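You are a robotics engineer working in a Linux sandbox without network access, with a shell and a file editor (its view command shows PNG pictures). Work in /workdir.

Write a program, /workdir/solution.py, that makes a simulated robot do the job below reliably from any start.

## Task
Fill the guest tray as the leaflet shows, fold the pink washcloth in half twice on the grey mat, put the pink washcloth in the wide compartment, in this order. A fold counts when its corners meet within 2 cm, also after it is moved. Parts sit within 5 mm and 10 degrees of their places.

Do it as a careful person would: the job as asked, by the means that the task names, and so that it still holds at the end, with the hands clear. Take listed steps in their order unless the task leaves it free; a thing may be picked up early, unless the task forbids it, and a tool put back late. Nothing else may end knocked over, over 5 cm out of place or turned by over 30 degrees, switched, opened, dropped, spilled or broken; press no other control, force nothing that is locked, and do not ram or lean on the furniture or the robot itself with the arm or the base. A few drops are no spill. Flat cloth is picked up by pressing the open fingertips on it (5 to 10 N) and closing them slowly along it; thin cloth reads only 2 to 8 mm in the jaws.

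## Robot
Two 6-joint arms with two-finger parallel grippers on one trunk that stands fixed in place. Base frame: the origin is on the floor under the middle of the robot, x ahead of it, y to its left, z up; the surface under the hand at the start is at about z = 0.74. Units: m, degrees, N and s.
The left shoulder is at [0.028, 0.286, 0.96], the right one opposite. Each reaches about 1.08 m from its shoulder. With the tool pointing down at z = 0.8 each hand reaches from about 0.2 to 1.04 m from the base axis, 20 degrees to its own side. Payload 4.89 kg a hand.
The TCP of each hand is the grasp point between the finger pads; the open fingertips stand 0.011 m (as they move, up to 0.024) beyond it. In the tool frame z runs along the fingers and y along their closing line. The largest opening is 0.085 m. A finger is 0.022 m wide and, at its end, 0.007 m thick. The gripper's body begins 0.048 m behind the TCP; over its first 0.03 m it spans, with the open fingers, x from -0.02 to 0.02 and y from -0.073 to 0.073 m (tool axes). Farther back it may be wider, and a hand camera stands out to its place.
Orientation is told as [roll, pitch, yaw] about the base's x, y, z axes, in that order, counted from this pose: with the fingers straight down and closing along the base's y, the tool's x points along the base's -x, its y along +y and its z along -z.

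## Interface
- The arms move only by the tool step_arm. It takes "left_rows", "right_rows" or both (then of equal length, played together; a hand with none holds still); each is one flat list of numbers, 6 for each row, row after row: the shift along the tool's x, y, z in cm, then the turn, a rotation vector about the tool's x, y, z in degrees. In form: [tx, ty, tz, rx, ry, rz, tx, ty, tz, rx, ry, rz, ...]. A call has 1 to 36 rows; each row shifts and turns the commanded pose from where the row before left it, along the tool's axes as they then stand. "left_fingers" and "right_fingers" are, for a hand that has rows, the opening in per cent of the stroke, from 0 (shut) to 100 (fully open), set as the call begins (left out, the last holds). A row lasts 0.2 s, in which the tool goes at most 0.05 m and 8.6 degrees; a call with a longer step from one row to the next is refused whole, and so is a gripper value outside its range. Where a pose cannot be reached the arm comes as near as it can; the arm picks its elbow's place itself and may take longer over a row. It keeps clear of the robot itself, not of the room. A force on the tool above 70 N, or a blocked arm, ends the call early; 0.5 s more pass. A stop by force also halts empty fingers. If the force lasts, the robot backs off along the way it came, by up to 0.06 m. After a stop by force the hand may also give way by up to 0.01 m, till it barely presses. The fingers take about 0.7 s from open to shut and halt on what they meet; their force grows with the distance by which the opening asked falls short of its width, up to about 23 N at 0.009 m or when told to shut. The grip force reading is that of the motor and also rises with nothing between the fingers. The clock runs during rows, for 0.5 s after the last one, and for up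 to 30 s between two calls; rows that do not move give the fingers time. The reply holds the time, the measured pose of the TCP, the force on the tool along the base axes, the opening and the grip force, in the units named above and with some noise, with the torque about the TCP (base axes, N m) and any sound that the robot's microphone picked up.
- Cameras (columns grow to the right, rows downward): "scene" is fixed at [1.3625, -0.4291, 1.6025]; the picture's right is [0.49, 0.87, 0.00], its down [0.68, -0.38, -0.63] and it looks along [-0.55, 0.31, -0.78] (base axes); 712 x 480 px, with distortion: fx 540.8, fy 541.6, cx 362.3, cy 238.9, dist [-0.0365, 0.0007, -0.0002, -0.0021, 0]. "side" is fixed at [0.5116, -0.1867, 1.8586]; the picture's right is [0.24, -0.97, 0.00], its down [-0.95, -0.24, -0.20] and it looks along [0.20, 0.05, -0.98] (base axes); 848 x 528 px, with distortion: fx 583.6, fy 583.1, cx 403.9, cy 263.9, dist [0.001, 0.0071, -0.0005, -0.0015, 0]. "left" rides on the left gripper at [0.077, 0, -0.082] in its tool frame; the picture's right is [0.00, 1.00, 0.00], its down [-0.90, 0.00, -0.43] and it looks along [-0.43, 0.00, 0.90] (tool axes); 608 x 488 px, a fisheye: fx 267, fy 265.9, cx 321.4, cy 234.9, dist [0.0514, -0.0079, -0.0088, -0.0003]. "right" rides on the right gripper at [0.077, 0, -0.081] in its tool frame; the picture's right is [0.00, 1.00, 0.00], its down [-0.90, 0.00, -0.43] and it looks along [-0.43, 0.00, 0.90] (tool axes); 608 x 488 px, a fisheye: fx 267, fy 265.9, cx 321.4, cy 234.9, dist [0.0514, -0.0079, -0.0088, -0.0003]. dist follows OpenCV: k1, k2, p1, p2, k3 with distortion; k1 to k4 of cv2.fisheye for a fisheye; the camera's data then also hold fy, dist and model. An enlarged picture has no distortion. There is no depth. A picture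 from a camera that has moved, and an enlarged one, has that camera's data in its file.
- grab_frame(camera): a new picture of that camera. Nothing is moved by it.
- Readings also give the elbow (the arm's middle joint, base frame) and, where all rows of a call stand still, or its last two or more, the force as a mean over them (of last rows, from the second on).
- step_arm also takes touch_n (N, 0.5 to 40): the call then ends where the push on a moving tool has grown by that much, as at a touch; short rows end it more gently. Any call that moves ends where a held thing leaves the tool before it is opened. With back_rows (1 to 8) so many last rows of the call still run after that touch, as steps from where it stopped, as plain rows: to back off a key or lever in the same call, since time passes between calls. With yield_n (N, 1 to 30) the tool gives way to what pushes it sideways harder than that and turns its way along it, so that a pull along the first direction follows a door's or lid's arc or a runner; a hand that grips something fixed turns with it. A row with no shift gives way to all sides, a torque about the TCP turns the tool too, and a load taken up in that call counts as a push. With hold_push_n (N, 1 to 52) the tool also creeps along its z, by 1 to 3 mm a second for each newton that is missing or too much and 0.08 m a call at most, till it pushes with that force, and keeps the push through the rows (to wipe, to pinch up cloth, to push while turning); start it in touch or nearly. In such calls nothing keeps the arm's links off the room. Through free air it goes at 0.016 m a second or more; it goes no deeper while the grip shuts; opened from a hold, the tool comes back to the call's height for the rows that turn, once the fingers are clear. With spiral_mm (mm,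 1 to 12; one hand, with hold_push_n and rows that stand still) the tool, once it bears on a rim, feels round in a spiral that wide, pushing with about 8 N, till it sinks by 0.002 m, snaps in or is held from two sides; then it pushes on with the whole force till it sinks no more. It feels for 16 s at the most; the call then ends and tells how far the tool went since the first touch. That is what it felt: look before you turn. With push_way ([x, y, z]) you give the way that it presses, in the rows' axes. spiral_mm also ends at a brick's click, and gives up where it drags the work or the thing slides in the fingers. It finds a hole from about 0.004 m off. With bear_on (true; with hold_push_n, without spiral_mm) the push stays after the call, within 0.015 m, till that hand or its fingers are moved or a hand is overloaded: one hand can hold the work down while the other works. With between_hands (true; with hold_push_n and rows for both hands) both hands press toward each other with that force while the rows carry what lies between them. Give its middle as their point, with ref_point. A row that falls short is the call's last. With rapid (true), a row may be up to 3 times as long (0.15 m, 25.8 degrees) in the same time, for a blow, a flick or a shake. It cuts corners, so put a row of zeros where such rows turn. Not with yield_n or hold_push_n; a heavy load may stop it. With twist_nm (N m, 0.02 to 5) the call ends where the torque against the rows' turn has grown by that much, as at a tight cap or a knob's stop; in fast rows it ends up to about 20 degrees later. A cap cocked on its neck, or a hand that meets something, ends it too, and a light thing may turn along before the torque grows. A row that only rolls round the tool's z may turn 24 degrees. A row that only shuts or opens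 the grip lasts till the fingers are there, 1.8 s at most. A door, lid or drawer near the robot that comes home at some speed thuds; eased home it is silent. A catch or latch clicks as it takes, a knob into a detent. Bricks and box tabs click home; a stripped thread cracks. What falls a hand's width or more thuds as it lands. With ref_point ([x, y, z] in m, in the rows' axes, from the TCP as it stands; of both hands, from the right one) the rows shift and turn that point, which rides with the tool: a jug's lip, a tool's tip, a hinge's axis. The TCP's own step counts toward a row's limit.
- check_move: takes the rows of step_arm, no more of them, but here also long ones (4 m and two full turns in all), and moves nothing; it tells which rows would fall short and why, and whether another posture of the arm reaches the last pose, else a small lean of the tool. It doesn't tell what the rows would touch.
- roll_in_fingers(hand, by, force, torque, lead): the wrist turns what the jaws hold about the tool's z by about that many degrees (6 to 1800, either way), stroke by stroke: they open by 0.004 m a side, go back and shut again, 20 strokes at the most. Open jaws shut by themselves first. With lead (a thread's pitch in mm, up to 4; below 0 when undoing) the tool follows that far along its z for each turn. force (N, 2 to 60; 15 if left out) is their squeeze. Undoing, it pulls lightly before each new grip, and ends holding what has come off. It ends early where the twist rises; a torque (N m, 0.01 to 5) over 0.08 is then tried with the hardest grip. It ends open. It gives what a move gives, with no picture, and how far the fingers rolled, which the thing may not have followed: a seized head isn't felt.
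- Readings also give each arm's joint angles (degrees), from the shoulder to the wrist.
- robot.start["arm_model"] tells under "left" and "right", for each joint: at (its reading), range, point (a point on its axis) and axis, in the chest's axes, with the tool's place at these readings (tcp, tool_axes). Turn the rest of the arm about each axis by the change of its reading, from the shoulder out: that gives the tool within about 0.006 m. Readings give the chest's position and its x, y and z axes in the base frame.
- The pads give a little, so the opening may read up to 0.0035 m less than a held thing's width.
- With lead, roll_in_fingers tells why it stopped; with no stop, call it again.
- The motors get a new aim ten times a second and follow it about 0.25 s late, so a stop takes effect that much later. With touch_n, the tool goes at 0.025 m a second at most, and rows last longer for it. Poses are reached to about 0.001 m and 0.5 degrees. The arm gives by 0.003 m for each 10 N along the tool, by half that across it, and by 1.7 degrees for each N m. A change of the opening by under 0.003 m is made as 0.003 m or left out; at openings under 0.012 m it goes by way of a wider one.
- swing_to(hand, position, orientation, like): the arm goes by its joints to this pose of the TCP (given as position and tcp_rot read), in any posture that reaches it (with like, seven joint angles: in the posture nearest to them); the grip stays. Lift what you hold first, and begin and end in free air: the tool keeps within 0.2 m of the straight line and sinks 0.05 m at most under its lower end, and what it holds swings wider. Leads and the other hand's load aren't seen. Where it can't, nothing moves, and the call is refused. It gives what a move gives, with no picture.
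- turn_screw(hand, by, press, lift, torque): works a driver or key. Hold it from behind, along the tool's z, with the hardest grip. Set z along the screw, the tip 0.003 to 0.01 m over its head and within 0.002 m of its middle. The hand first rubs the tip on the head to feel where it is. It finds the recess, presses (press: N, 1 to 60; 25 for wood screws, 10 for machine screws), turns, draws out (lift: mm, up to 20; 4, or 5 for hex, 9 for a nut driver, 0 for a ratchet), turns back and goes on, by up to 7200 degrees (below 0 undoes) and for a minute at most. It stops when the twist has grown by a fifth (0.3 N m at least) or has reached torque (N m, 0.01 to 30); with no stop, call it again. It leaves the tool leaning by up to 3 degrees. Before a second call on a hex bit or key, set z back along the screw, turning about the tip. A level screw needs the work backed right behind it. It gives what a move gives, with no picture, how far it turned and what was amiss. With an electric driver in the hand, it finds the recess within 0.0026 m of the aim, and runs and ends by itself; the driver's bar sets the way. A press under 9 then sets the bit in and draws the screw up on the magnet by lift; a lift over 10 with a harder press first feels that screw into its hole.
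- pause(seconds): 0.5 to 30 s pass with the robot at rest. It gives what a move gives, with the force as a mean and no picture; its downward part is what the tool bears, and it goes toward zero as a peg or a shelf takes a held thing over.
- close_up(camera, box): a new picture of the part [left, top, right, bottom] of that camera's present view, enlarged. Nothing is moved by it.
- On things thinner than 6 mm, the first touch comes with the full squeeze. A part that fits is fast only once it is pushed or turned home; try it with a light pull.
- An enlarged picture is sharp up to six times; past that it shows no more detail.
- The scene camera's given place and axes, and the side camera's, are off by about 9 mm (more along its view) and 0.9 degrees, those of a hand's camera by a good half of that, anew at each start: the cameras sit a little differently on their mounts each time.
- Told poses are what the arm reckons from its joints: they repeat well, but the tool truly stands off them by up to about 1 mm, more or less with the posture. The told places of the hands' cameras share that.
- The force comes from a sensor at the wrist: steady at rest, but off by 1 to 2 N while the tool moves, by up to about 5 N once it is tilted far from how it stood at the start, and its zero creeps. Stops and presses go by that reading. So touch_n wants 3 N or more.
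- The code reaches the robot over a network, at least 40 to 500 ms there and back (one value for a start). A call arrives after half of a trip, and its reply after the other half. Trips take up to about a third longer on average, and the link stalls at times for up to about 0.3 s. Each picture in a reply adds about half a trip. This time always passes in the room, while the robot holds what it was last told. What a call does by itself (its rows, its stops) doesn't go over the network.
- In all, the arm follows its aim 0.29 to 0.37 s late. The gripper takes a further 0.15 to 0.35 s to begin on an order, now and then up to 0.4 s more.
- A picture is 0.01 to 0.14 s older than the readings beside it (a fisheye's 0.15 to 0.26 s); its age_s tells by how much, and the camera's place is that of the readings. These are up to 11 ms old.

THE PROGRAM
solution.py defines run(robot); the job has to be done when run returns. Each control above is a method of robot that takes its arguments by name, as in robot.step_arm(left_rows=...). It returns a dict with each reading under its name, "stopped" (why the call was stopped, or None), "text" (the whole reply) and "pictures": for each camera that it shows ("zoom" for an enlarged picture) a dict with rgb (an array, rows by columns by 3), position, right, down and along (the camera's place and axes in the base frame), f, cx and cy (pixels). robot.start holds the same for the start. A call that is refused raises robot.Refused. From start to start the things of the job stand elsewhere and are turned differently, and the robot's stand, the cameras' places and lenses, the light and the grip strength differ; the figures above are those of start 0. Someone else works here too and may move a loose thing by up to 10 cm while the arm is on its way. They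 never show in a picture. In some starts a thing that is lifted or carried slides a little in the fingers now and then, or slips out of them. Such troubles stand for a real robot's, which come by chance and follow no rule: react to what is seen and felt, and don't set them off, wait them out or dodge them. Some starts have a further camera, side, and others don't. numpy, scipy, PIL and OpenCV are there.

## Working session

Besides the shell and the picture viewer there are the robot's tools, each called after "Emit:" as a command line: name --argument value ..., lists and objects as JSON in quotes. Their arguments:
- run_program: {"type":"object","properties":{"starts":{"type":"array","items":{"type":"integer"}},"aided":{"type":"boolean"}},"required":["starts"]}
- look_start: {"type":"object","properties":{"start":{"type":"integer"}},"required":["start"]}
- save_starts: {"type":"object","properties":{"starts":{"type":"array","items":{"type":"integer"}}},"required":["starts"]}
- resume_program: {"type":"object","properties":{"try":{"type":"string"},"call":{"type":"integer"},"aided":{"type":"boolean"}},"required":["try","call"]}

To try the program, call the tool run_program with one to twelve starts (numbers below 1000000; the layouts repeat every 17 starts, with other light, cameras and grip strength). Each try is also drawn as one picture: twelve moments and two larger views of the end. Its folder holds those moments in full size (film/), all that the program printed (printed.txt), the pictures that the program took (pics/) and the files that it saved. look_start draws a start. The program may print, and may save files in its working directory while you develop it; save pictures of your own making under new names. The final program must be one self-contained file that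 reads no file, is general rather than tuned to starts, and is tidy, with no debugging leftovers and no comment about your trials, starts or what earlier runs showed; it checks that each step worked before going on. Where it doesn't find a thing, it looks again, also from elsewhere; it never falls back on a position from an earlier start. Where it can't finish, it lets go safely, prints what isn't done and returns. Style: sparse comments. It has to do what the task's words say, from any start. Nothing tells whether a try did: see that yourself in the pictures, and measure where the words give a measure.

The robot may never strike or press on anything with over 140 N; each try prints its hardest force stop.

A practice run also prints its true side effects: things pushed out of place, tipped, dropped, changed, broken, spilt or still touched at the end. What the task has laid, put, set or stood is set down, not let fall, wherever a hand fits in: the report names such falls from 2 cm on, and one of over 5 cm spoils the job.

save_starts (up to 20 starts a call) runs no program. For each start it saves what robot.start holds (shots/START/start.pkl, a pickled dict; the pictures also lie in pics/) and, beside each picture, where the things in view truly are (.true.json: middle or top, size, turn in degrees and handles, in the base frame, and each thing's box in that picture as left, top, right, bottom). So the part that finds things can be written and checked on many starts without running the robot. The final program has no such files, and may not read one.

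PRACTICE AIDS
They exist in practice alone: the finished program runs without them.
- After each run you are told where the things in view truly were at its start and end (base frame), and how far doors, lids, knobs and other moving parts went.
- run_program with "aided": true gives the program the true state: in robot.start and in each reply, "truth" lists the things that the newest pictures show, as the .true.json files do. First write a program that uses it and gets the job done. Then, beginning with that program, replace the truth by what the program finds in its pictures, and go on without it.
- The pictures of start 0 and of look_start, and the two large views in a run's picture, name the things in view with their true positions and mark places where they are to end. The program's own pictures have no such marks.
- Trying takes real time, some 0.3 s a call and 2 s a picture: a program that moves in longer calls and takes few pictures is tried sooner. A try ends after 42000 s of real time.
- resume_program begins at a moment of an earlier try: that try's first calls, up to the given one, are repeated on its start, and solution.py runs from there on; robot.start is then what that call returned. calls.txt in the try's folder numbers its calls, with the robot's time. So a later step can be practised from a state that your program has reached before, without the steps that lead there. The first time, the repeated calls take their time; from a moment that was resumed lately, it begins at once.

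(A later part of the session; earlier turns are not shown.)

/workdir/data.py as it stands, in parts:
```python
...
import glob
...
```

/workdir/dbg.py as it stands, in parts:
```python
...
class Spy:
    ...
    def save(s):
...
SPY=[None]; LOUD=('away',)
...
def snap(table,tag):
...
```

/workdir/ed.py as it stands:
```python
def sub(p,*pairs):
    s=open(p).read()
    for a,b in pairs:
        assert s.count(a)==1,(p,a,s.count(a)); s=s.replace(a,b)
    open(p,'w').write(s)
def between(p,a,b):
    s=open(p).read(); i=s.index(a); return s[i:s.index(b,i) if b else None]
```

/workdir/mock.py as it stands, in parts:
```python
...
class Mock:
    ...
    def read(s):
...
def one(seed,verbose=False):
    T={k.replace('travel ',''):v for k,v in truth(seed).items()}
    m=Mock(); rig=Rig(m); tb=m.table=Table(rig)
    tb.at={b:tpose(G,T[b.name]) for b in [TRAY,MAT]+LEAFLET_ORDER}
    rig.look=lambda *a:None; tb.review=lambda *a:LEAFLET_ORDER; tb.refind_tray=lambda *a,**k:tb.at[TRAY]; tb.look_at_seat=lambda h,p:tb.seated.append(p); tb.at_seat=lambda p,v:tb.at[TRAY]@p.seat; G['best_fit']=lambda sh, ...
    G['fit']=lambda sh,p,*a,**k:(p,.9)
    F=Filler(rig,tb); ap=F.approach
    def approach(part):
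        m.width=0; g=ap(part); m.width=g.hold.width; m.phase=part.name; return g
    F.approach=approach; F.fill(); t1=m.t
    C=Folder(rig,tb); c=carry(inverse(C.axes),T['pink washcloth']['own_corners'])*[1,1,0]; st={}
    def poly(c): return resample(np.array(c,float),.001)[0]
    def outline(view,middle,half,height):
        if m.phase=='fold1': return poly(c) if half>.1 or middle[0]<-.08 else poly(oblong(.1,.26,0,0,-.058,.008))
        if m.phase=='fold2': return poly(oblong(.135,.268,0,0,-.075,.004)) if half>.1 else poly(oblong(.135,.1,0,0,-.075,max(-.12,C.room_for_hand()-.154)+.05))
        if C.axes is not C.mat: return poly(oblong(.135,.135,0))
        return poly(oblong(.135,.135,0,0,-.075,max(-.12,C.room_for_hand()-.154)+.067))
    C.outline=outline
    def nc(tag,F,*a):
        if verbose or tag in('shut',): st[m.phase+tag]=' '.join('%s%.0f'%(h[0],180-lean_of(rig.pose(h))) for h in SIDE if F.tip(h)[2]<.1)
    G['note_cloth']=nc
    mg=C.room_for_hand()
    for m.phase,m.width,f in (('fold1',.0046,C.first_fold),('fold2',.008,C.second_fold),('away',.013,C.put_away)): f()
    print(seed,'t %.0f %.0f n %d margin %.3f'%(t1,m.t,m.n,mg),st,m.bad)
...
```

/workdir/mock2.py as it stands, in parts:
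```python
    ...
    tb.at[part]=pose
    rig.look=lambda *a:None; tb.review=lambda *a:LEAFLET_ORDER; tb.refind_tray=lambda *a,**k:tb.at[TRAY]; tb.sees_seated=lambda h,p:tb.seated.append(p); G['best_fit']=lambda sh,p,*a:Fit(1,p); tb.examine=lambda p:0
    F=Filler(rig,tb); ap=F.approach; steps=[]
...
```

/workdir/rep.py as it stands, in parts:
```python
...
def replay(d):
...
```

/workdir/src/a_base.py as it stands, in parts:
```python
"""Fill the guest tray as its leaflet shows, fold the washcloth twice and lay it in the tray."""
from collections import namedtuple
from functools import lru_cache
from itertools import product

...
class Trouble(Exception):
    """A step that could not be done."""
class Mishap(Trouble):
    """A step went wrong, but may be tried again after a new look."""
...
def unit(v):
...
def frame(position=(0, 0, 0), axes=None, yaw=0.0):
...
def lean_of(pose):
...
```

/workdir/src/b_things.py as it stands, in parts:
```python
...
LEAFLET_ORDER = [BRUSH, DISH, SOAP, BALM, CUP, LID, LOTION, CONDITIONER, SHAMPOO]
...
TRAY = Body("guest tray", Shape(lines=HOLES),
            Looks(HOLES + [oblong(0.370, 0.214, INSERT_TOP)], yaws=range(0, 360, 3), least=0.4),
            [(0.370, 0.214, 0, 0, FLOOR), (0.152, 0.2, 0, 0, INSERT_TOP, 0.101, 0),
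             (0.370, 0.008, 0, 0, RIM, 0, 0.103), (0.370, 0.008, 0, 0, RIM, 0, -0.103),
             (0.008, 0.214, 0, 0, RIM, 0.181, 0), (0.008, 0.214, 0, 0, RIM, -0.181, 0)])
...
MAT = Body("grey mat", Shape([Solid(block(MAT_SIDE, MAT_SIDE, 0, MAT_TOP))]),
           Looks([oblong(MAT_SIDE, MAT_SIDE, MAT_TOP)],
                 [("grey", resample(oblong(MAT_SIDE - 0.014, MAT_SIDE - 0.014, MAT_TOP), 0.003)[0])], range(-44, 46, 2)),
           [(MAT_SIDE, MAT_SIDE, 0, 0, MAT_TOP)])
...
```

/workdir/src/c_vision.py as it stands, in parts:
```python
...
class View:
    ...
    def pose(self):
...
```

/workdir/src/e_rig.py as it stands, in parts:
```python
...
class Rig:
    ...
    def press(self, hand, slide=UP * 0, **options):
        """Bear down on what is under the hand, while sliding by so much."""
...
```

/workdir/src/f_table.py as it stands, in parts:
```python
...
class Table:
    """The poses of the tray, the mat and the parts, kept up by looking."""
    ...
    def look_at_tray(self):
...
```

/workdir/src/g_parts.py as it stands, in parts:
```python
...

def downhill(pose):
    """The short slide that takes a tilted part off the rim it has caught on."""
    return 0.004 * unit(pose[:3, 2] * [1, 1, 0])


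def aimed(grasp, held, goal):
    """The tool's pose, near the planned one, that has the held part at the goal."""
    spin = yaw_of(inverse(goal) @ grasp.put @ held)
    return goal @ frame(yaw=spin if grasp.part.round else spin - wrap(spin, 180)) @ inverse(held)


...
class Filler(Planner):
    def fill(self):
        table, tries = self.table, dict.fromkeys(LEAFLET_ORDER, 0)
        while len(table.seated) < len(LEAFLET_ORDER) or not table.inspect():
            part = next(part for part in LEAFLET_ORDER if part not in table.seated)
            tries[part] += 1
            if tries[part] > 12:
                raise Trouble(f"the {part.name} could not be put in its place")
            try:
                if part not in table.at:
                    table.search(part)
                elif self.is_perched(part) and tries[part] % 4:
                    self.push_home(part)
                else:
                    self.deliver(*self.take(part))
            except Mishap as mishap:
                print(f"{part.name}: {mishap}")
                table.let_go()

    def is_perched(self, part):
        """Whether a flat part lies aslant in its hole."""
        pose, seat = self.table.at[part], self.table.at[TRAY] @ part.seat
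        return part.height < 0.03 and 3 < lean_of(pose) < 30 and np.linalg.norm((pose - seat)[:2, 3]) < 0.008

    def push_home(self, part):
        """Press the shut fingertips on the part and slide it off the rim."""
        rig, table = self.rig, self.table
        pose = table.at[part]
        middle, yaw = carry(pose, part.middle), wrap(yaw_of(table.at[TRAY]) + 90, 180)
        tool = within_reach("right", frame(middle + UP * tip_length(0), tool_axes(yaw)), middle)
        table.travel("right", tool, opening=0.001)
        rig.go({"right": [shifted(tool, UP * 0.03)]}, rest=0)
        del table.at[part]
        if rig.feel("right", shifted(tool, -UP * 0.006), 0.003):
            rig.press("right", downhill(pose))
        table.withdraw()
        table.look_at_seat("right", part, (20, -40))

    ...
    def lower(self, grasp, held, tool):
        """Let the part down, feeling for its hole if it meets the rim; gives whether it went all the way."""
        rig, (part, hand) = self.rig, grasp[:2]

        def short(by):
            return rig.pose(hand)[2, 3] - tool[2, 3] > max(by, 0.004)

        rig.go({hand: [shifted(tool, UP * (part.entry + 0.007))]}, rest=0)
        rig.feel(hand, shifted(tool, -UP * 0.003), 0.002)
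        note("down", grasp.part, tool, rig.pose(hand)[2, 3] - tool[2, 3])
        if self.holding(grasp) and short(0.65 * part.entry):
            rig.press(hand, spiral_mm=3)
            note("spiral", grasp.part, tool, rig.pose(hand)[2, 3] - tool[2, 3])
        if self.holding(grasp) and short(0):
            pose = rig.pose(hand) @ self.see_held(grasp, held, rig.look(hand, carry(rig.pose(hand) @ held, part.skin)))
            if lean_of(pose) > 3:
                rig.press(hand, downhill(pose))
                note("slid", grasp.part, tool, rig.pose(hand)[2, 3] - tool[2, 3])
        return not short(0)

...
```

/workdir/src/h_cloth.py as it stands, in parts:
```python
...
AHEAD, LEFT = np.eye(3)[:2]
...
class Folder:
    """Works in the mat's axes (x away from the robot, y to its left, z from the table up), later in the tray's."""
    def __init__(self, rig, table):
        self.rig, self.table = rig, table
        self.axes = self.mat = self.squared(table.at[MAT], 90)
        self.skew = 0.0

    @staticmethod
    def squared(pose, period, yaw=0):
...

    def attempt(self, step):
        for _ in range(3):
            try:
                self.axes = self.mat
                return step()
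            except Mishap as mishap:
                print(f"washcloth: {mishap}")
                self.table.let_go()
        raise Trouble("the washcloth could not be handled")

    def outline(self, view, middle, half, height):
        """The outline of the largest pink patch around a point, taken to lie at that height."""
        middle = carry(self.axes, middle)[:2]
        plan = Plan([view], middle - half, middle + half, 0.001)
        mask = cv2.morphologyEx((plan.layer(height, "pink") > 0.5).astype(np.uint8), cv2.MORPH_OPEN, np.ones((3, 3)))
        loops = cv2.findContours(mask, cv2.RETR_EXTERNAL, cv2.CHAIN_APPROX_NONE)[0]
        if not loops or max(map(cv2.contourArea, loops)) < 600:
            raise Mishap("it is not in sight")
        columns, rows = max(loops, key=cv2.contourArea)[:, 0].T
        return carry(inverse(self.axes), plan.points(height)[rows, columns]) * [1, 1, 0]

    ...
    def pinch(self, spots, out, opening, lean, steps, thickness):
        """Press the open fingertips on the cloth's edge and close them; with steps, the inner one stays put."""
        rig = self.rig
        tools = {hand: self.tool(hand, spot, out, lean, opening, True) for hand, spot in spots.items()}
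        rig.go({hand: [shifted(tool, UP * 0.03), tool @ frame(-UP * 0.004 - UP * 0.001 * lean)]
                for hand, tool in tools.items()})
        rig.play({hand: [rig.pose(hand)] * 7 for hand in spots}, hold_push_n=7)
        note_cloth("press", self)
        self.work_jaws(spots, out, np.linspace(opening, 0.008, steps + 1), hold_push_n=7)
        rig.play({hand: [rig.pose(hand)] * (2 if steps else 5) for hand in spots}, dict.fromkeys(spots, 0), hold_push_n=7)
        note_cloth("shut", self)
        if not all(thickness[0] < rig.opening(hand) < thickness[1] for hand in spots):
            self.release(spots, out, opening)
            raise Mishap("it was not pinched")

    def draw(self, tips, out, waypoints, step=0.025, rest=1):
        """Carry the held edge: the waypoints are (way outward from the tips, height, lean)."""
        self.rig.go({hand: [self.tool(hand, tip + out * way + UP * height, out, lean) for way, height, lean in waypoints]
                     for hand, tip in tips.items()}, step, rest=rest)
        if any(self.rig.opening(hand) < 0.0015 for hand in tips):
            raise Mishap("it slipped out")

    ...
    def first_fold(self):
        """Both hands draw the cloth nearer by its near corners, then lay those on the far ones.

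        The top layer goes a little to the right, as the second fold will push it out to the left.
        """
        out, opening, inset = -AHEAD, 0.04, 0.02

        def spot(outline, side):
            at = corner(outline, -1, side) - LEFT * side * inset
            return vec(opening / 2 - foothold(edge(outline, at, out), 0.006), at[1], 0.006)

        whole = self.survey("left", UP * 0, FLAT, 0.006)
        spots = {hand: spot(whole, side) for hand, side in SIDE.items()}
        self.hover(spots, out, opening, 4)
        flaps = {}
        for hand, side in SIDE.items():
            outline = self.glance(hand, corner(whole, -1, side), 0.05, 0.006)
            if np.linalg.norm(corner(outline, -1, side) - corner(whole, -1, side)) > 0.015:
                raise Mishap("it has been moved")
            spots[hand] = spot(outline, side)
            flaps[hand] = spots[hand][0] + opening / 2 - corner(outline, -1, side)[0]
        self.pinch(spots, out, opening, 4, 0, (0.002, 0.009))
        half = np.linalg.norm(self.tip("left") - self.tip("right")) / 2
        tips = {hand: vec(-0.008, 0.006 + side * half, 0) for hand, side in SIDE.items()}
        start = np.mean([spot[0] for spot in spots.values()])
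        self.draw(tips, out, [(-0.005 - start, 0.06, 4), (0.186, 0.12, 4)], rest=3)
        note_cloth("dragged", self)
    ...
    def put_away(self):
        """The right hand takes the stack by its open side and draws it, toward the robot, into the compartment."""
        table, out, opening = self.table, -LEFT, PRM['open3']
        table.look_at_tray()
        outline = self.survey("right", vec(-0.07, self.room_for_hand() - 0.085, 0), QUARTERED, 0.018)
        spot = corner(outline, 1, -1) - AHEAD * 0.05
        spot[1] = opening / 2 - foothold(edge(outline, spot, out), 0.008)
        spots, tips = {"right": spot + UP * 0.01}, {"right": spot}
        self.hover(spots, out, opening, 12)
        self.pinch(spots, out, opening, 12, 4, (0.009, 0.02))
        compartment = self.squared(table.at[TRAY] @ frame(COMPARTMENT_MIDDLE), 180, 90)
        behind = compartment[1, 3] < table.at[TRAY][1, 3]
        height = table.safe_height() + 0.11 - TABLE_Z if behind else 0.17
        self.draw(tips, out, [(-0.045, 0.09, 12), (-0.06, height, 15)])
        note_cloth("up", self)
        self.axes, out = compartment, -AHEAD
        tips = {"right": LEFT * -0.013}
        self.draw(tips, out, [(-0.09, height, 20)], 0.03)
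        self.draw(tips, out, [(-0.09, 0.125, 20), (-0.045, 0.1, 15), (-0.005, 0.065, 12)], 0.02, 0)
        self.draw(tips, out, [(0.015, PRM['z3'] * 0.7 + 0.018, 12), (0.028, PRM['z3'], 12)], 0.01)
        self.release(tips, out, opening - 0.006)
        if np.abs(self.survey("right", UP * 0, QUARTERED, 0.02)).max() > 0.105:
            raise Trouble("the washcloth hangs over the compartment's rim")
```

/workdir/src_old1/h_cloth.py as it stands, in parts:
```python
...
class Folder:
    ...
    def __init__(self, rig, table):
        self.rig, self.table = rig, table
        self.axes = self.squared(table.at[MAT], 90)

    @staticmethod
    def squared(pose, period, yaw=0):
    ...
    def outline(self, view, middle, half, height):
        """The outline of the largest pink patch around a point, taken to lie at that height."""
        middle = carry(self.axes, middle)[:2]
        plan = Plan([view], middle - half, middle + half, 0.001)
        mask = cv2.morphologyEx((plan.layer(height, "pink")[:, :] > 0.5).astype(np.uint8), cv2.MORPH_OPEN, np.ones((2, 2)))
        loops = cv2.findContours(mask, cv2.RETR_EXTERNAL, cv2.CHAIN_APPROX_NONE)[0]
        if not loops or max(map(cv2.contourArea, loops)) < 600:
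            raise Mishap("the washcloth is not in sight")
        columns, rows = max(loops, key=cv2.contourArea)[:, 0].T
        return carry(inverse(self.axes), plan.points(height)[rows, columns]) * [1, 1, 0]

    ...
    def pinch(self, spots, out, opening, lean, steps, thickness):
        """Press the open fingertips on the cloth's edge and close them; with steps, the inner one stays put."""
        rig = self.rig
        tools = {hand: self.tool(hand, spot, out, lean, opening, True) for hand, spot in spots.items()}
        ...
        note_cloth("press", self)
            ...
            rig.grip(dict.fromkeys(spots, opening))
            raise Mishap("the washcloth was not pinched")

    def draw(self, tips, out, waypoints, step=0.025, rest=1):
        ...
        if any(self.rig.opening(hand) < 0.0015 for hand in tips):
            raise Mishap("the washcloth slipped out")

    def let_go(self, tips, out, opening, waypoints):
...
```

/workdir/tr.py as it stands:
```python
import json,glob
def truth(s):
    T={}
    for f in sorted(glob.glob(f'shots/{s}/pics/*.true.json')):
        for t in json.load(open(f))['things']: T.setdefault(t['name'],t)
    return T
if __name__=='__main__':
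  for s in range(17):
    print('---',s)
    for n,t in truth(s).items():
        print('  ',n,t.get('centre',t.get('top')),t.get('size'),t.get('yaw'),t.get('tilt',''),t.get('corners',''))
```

```bash
cd /workdir && python3 - <<'E'
from ed import *
sub('src/g_parts.py',(between('src/g_parts.py',"def downhill","def aimed"),
'''def downhill(pose, seat):
    """The slide that takes a tilted part off the rim it has caught on."""
    way = unit(pose[:3, 2] * [1, 1, 0])
    return way * np.clip((seat - pose)[:3, 3] @ way, 0.003, 0.01)


'''),
("3 < lean_of(pose) < 30 and np.linalg.norm((pose - seat)[:2, 3]) < 0.008","5 < lean_of(pose) < 30 and np.linalg.norm((pose - seat)[:2, 3]) < 0.014"),
('rig.press("right", downhill(pose))','rig.press("right", downhill(pose, table.at[TRAY] @ part.seat))'),
("rig.press(hand, downhill(pose))","rig.press(hand, downhill(pose, tool @ held))"))
sub('mock2.py',("tb.sees_seated=lambda h,p:tb.seated.append(p)","tb.look_at_seat=lambda h,p:tb.seated.append(p); tb.at_seat=lambda p,v:tb.at[TRAY]@p.seat"))
E
(python3 mock.py "range(0,9)" > a.txt 2>&1 & python3 mock.py "range(9,17)" > b.txt 2>&1; wait); cat a.txt b.txt | cut -c1-330; cat rep.py
```

```text
Traceback (most recent call last):
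  File "/workdir/mock.py", line 59, in <module>
    for s in (eval(sys.argv[1]) if len(sys.argv)>1 else range(17)): one(s)
                                                                    ~~~^^^
  File "/workdir/mock.py", line 43, in one
    F.approach=approach; F.fill(); t1=m.t
                         ~~~~~~^^
  File "/workdir/src/g_parts.py", line 134, in fill
    self.deliver(*self.take(part))
    ~~~~~~~~~~~~^^^^^^^^^^^^^^^^^^
  File "/workdir/src/g_parts.py", line 233, in deliver
    seated, held = self.insert(grasp, held)
                   ~~~~~~~~~~~^^^^^^^^^^^^^
  File "/workdir/src/g_parts.py", line 260, in insert
    view, held = self.carry_to(grasp, held, before @ part.seat)
                 ~~~~~~~~~~~~~^^^^^^^^^^^^^^^^^^^^^^^^^^^^^^^^^
  File "/workdir/src/g_parts.py", line 252, in carry_to
    return view, self.see_held(grasp, held, view)
                 ~~~~~~~~~~~~~^^^^^^^^^^^^^^^^^^^
  File "/workdir/src/g_parts.py", line 220, in see_held
    across, sight = unit(tool[:3, 0] * [1, 1, 0]), unit(place_of(pose) - view.eye)
                                                                         ^^^^^^^^
AttributeError: 'NoneType' object has no attribute 'eye'
Traceback (most recent call last):
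  File "/workdir/mock.py", line 59, in <module>
    for s in (eval(sys.argv[1]) if len(sys.argv)>1 else range(17)): one(s)
                                                                    ~~~^^^
  File "/workdir/mock.py", line 43, in one
    F.approach=approach; F.fill(); t1=m.t
                         ~~~~~~^^
  File "/workdir/src/g_parts.py", line 134, in fill
    self.deliver(*self.take(part))
    ~~~~~~~~~~~~^^^^^^^^^^^^^^^^^^
  File "/workdir/src/g_parts.py", line 233, in deliver
    seated, held = self.insert(grasp, held)
                   ~~~~~~~~~~~^^^^^^^^^^^^^
  File "/workdir/src/g_parts.py", line 260, in insert
    view, held = self.carry_to(grasp, held, before @ part.seat)
                 ~~~~~~~~~~~~~^^^^^^^^^^^^^^^^^^^^^^^^^^^^^^^^^
  File "/workdir/src/g_parts.py", line 252, in carry_to
    return view, self.see_held(grasp, held, view)
                 ~~~~~~~~~~~~~^^^^^^^^^^^^^^^^^^^
  File "/workdir/src/g_parts.py", line 220, in see_held
    across, sight = unit(tool[:3, 0] * [1, 1, 0]), unit(place_of(pose) - view.eye)
                                                                         ^^^^^^^^
AttributeError: 'NoneType' object has no attribute 'eye'
# offline replay of the survey on logged runs
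from data import *
G=load_src(); globals().update(G); G['note']=lambda *a:0; G['note_found']=lambda f:0
BY={b.name:b for b in [TRAY,MAT]+LEAFLET_ORDER}
def truth0(L,n=10):
    T={}
    for l in L[:n]:
        for t in l['truth'] or []: T[t['name'].replace('travel ','')]=t
    return T
class FakeRig:
    def __init__(s,L): s.L=L; s.k=0; s.cameras={h:Camera() for h in SIDE}; s.seen=[]
    def go(s,*a,**k): pass
    def look(s,hand,around=None):
        l=s.L[s.k]; s.k+=1; assert l['cam']==hand; v=views(G,[l],s.cameras)[0]; s.seen.append(v); return v
RUNS=sorted(glob.glob('runs/01[67]_*')+glob.glob('runs/02[34]_*'))
def replay(d):
    L=pickle.load(open(d+'/log.pkl','rb')); rig=FakeRig(L); tb=Table(rig); tb.survey(); return L,rig,tb,truth0(L)
if __name__=='__main__':
    f=G['fit']
    def spy(shape,pose,vs,*a,**k):
        p,s=f(shape,pose,vs,*a,**k)
        if shape in(MAT.shape,TRAY.shape): out.append('%.2f'%s+('|' if 'seen' in k else ''))
        return p,s
    G['fit']=spy; G['note_found']=lambda f:out.extend('(%.2f)'%s for _,s in f.values())
    for d in (RUNS if len(sys.argv)<2 else [r for r in RUNS if r.split('start')[1] in sys.argv[1:]]):
        out=[]; L,rig,tb,T=replay(d)
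        e=lambda b:((tb.at[b]-tpose(G,T[b.name]))[:2,3]*1e3).round(1)
        print(d[-7:],' '.join(out),'tray',e(TRAY),'mat',e(MAT),(rig.cameras['left'].mount*[1e3,1e3,1e3,1,1,1]).round(1).tolist(),'miss',[b.name for b in LEAFLET_ORDER if b not in tb.at or b.name in T and np.abs(e(b)).max()>10])
```

```bash
cd /workdir && sed -i "s/rig.look=lambda \*a:None;/rig.look=lambda h,*a:namedtuple('V','eye')(carry(rig.pose(h),LENS));/" mock.py mock2.py
sed -i "s#glob.glob('runs/02\[34\]_\*')#glob.glob('runs/02[347]_*')#" rep.py
(python3 mock.py "range(0,9)" > a.txt 2>&1 & python3 mock.py "range(9,17)" > b.txt 2>&1; wait); cat a.txt b.txt | sed 's/{.fold1shut[^}]*}//' | cut -c1-250; python3 rep.py 56 47 59 2>&1 | tail -5 | cut -c1-250
```

```text
0 t 278 388 n 177 margin 0.030  {'away right near': -0.008}
1 t 254 364 n 164 margin 0.030  {'away right near': -0.008}
2 t 254 364 n 164 margin 0.030  {'away right near': -0.008}
3 t 282 392 n 177 margin 0.030  {'away right near': -0.008}
4 t 278 388 n 177 margin 0.030  {'away right near': -0.008}
5 t 256 366 n 164 margin 0.030  {'away right near': -0.008}
6 t 256 367 n 164 margin 0.035  {'away right near': -0.008}
7 t 279 389 n 177 margin 0.030  {'away right near': -0.008}
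8 t 287 398 n 177 margin 0.030  {'away right near': -0.008}
9 t 256 366 n 164 margin 0.030  {'away right near': -0.008}
10 t 242 353 n 164 margin 0.030  {'away right near': -0.008}
11 t 281 391 n 177 margin 0.030  {'away right near': -0.008}
12 t 244 354 n 164 margin 0.030  {'away right near': -0.008}
13 t 245 356 n 164 margin 0.030  {'away right near': -0.008}
14 t 282 393 n 177 margin 0.030  {'away right near': -0.008}
15 t 285 397 n 179 margin 0.030  {'away right near': -0.008}
16 t 251 362 n 164 margin 0.030  {'away right near': -0.008}
                 ~~~~~~~~~~~~~^^^^^^^^^^^^^^
  File "/workdir/rep.py", line 14, in look
    l=s.L[s.k]; s.k+=1; assert l['cam']==hand; v=views(G,[l],s.cameras)[0]; s.seen.append(v); return v
      ~~~^^^^^
IndexError: list index out of range
```

```bash
cd /workdir && python3 - <<'E'
from ed import *
sub('rep.py',("        out=[]; L,rig,tb,T=replay(d)\n","        out=[]\n        try: L,rig,tb,T=replay(d)\n        except (IndexError,AssertionError): print(d[-7:],'ran out',' '.join(out)); continue\n"))
E
(python3 rep.py 56 47 59 52 53 54 55 49 50 > a.txt 2>&1 & python3 rep.py 57 58 61 63 64 66 37 38 39 > b.txt 2>&1; wait); cat a.txt b.txt | cut -c1-200; (python3 mock2.py 0 > a.txt 2>&1 & python3 mock2.py 1 > b.txt 2>&1; wait); tail -n 4 a.txt b.txt | cut -c1-200
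```

```text
start47 (0.77) (0.53) 0.98 0.98 0.94 0.96| 1.00 0.99 0.98 0.99| tray [ 0.8 -0.6] mat [-0.2 -0.1] [1.0, -0.8, 12.3, -0.0, -0.3, -0.3] miss []
start49 (0.71) (0.39) 0.73 0.68 0.63 0.66| 0.98 0.96 1.00 0.92| tray [ 0.2 -0.1] mat [-0.6  0.9] [-0.2, 1.0, 15.0, -0.2, -0.1, 0.1] miss []
start50 (0.68) (0.43) 0.82 0.84 0.74 0.81| 1.00 0.87 0.99 1.00| tray [-0.3  0.6] mat [1.1 0.1] [-0.4, 1.8, -10.6, 0.0, 0.1, -0.2] miss []
start52 (0.72) (0.35) 0.98 0.98 0.96 0.98| 1.00 0.99 0.99 1.00| tray [0.  1.2] mat [0.2 1. ] [5.1, 3.1, 0.5, -0.3, 0.5, 0.3] miss []
start53 (0.74) (0.69) 1.00 0.99 0.97 0.99| 1.00 0.98 0.99 1.00| tray [-0.8  0.7] mat [-0.4  0.4] [-1.6, 3.6, -3.1, -0.1, 0.1, -0.1] miss []
start54 (0.76) (0.51) 0.90 0.99 0.94 0.94| 1.00 1.00 1.00 0.99| tray [ 0.6 -0.2] mat [ 1.1 -0.1] [0.9, -2.0, 2.1, 0.4, -0.2, -0.1] miss []
start55 (0.72) (0.39) 0.95 1.00 1.00 0.98| 1.00 1.00 1.00 1.00| tray [-0.2  0.1] mat [0.2 0.6] [2.9, -1.9, -5.7, 0.2, -0.2, -0.2] miss []
start56 ran out (0.76) (0.46) 0.65 0.97 0.67 0.96|
start59 (0.74) (0.41) 0.93 0.65 0.98 0.96| 1.00 0.99 0.99 1.00| tray [-0.6  0.3] mat [-0.3  0.3] [4.0, 1.1, 3.6, -0.8, 0.8, -0.6] miss []
start37 (0.74) (0.71) 0.68 0.83 0.72 0.76| 1.00 0.97 1.00 0.99| tray [-0.3 -1.1] mat [1.2 0.8] [2.9, -1.4, 1.7, -0.0, 0.1, 0.1] miss []
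start38 (0.78) (0.47) 0.62 0.99 0.95 0.98| 1.00 0.98 0.99 0.99| tray [-0.1  0.5] mat [-0.1  0.3] [4.5, 2.8, 0.8, -0.0, -0.2, 0.4] miss []
start39 (0.64) (0.35) 0.90 0.87 0.86 0.84| 0.99 0.99 0.99 0.98| tray [-0.  -0.6] mat [-1.1  0.3] [0.3, 2.7, -8.4, -0.1, -0.3, 0.1] miss []
start57 (0.76) (0.41) 0.92 0.99 0.98 0.96| 1.00 1.00 1.00 1.00| tray [ 0.4 -0.4] mat [1.2 0.4] [3.5, 3.6, -0.3, 0.2, 0.1, -0.4] miss []
start58 (0.79) (0.39) 0.88 0.97 0.93 0.93| 1.00 1.00 0.99 1.00| tray [-0. -0.] mat [-0.1  0.9] [-2.7, 3.3, 2.3, -0.0, -0.2, -0.3] miss []
start61 (0.76) (0.35) 0.96 0.99 0.97 0.95| 1.00 0.98 1.00 0.99| tray [1.1 0.6] mat [1.1 0.2] [1.1, -0.0, -5.7, -0.5, -0.3, -0.9] miss []
start63 (0.80) (0.67) 0.99 1.00 0.93 0.98| 1.00 1.00 1.00 1.00| tray [-0.9  0.1] mat [-0.8 -0.9] [3.7, -1.8, 5.9, 0.1, 0.1, 0.6] miss []
start64 (0.77) (0.35) 0.99 1.00 0.99 0.99| 1.00 1.00 0.97 1.00| tray [ 0.3 -0. ] mat [ 1.1 -1.5] [2.3, -3.2, 10.8, 0.1, 0.4, 0.3] miss []
start66 (0.61) (0.53) 0.98 1.00 0.99 0.99| 0.99 0.96 1.00 0.99| tray [-0.4  0. ] mat [-1.5  0.5] [-2.8, 1.1, 8.2, 0.0, 0.4, -0.5] miss []
==> a.txt <==
12 rinsing [ 0.74 -0.05] g 0 dir 16 ['r24>24L', 'r37>53', 'r8>8'] {}
16 lip bal [0.65 0.11] g 0 dir -120 ['l8>8L', 'l29>61', 'r0>0'] {}
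16 conditi [0.67 0.15] g 0 dir 60 ['l8>8L', 'l45>45', 'r8>8'] {}
Counter({2: 36, 3: 7, 4: 1, 'fail': 1}) slowest 12.2

==> b.txt <==
11 lotion  [0.68 0.02] g 0 dir 48 ['r0>0L', 'r45>45', 'r8>8'] {}
13 lip bal [0.7  0.08] g 0 dir 140 ['Nl0>0', 'Nl0>0', 'l0>0L', 'l37>53', 'r0>0'] {}
15 rinsing [ 0.75 -0.03] g 0 dir 6 ['r0>0L', 'r29>61', 'r16>16'] {}
Counter({2: 34, 3: 4, 4: 1, 5: 1}) slowest 16.6
```

```bash
cd /workdir && python3 - <<'E'
from ed import *
sub('src/h_cloth.py',
('''        self.axes = self.mat = self.squared(table.at[MAT], 90)
        self.skew = 0.0
''','''        self.axes, self.skew = frame(), 0.0
'''),
(between('src/h_cloth.py',"    def attempt(self, step):","    def outline(self"),''),
('''        out, opening, inset = -AHEAD, 0.04, 0.02
''','''        self.axes, out, opening, inset = self.squared(self.table.at[MAT], 90), -AHEAD, 0.04, 0.02
'''),
('''        table.look_at_tray()
''','''        self.axes = self.squared(table.at[MAT], 90)
        table.look_at_tray()
'''),
('raise Mishap("it is not in sight")','raise Mishap("the washcloth is not in sight")'),
('raise Mishap("it was not pinched")','raise Mishap("the washcloth was not pinched")'),
('raise Mishap("it slipped out")','raise Mishap("the washcloth slipped out")'),
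('raise Mishap("it has been moved")','raise Mishap("the washcloth has been moved")'))
sub('src/g_parts.py',('''            except Mishap as mishap:
                print(f"{part.name}: {mishap}")
                table.let_go()''','''            except Mishap as mishap:
                print(f"Looking again: {mishap}")
                table.let_go()'''),
('''                print(f"{part.name}: {mishap}")
        if not seated''','''                print(f"Putting the {part.name} down again: {mishap}")
        if not seated'''))
open('src/z_run.py','w').write('''

# ---------------------------------------------------------------- the job

def attempt(table, step):
    for _ in range(3):
        try:
            return step()
        except Mishap as mishap:
            print(f"Looking again: {mishap}")
            table.let_go()
    raise Trouble("three attempts at it went wrong")


def run(robot):
    rig = Rig(robot)
    table = Table(rig)
    folder = Folder(rig, table)
    to_do = {"find the things": table.survey,
             "fill the tray": Filler(rig, table).fill,
             "fold the washcloth once": folder.first_fold,
             "fold it again": folder.second_fold,
             "put it in the wide compartment": folder.put_away}
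    try:
        for name in list(to_do):
            attempt(table, to_do[name])
            note_step(table, name)
            del to_do[name]
    except Trouble as trouble:
        print(f"Stopped: {trouble}. Not done: {', '.join(to_do)}.")
    with suppress(Trouble):
        table.let_go()
''')
sub('src/a_base.py',("from collections import namedtuple\n","from collections import namedtuple\nfrom contextlib import suppress\n"))
sub('mock.py',("C=Folder(rig,tb); c=","C=Folder(rig,tb); C.mat=C.axes=C.squared(tb.at[MAT],90); c="),("if C.axes is not C.mat:","if not np.allclose(C.axes,C.mat):"))
open('f2.py','w').write(open('src/z_run.py').read()+'''
real_run=run
def note_step(table,name):
    spy=SPY[0]; snap(table,{'find':'survey','fill':'filled','put':'away'}.get(name.split()[0],'fold1' if 'once' in name else 'fold2'))
    if 'find' in name and len(table.at)<11: print('survey misses',[b.name for b in LEAFLET_ORDER if b not in table.at])
def run(robot):
    spy=SPY[0]=Spy(robot)
    try: real_run(spy)
    finally: spy.save()
''')
open('f2tail.py','w').write(open('f2.py').read()[len(open('src/z_run.py').read()):])
E
cat > dev.sh <<'E'
#!/bin/bash
# full dev build (notes, logs)
./mk.sh src/z_run.py f2tail.py
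E
chmod +x dev.sh; rm f2.py; cat dev.py; cat x4.py; python3 mock.py "[3]" | cut -c1-200; ./dev.sh; sed -n 45,70p runs/027_start63/calls.txt | cut -c1-100; grep -n "dish" runs/027_start63/notes.txt | head
```

```text
import pickle,glob,sys,json,time
def load_src(*names):
    g={}
    for f in sorted(glob.glob('/workdir/src/*.py')):
        if not names or f.split('/')[-1][0] in names: exec(compile(open(f).read(),f,'exec'),g)
    return g
import cv2, numpy as np
from sheet import sheet
def draw(G,view,things,scale=1,im=None):
    if im is None: im=cv2.resize(view.picture['rgb'][:,:,::-1],None,fx=scale,fy=scale,interpolation=cv2.INTER_CUBIC)
    for shape,pose in things:
        P,_=shape.edges(pose,view,max(3,.0008/view.pixel_size(pose[:3,3]))); P=G['carry'](pose,P); ok=view.shows(P)
        for (u,v),o in zip((view.project(P)+.5)*scale-.5,ok):
            if abs(u)<5000 and abs(v)<5000: cv2.circle(im,(int(u*16),int(v*16)),10,(0,0,255) if o else (255,0,0),-1,cv2.LINE_AA,4)
    return im

def run(robot):
    spy,rig,table=restore(robot)
    done=LEAFLET_ORDER[:LEAFLET_ORDER.index(LOTION)]
    for p in done+[LOTION]: table.trodden.append(carry(table.at.pop(p),p.skin)[:,:2])
    table.seated=done[:]; G=globals(); G['LEAFLET_ORDER']=LEAFLET_ORDER[len(done):]
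    try:
        table.let_go(); Filler(rig,table).fill(); snap(table,'filled')
        F=Folder(rig,table); F.attempt(F.first_fold); snap(table,'fold1'); F.attempt(F.second_fold); snap(table,'fold2'); F.attempt(F.put_away)
    except Trouble as e: print('TROUBLE',e)
    finally: spy.save()
3 t 282 392 n 177 margin 0.030 {'fold1shut': 'l4 r4', 'fold2shut': 'l8', 'awayshut': 'r12'} {'away right near': -0.008}
45 101.7 s step_arm
46 105.4 s step_arm
47 105.5 s grab_frame
48 109.0 s step_arm
49 109.1 s close_up
50 111.7 s step_arm
51 114.0 s step_arm
52 131.3 s step_arm
53 133.4 s step_arm
54 135.9 s step_arm
55 136.0 s close_up
56 139.1 s step_arm
57 139.1 s grab_frame
58 140.6 s step_arm
59 142.1 s step_arm
60 143.8 s step_arm
61 143.9 s close_up
62 146.2 s step_arm
63 147.9 s step_arm
64 148.0 s grab_frame
65 150.3 s step_arm
66 150.4 s grab_frame
67 151.8 s step_arm
68 153.3 s step_arm
69 155.0 s step_arm
70 155.1 s close_up
9:[18] t35 dish rest 1.216 score 0.63 lean 0
27:[38] t92 dish rest 1.446 score 0.75 lean 0
28:[38] t92 dish review 0.001 err -0.9 -0.7 -0.0 yaw -0.9 lean 0.0/0 z 0.74
29:[42] t98 dish at 1.408 err -1.0 -0.4 -0.3 yaw -0.7 lean 0.0/0 z 0.74
30:[44] t100 dish gripped 0.054 
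31:[47] t105 dish held 1.146 err  0.7  0.6 -1.5 yaw -0.7 lean 0.8/0 z 0.846
33:[49] t109 dish held 1.197 err  1.8  0.1 -2.2 yaw -1.1 lean 0.6/1 z 0.77
36:[51] t114 dish down 0.011 
37:[52] t131 dish spiral 0.005 
38:[55] t136 dish seated 1.130 err  3.7  1.0 -6.2 yaw -1.8 lean 4.3/11 z 0.746
```

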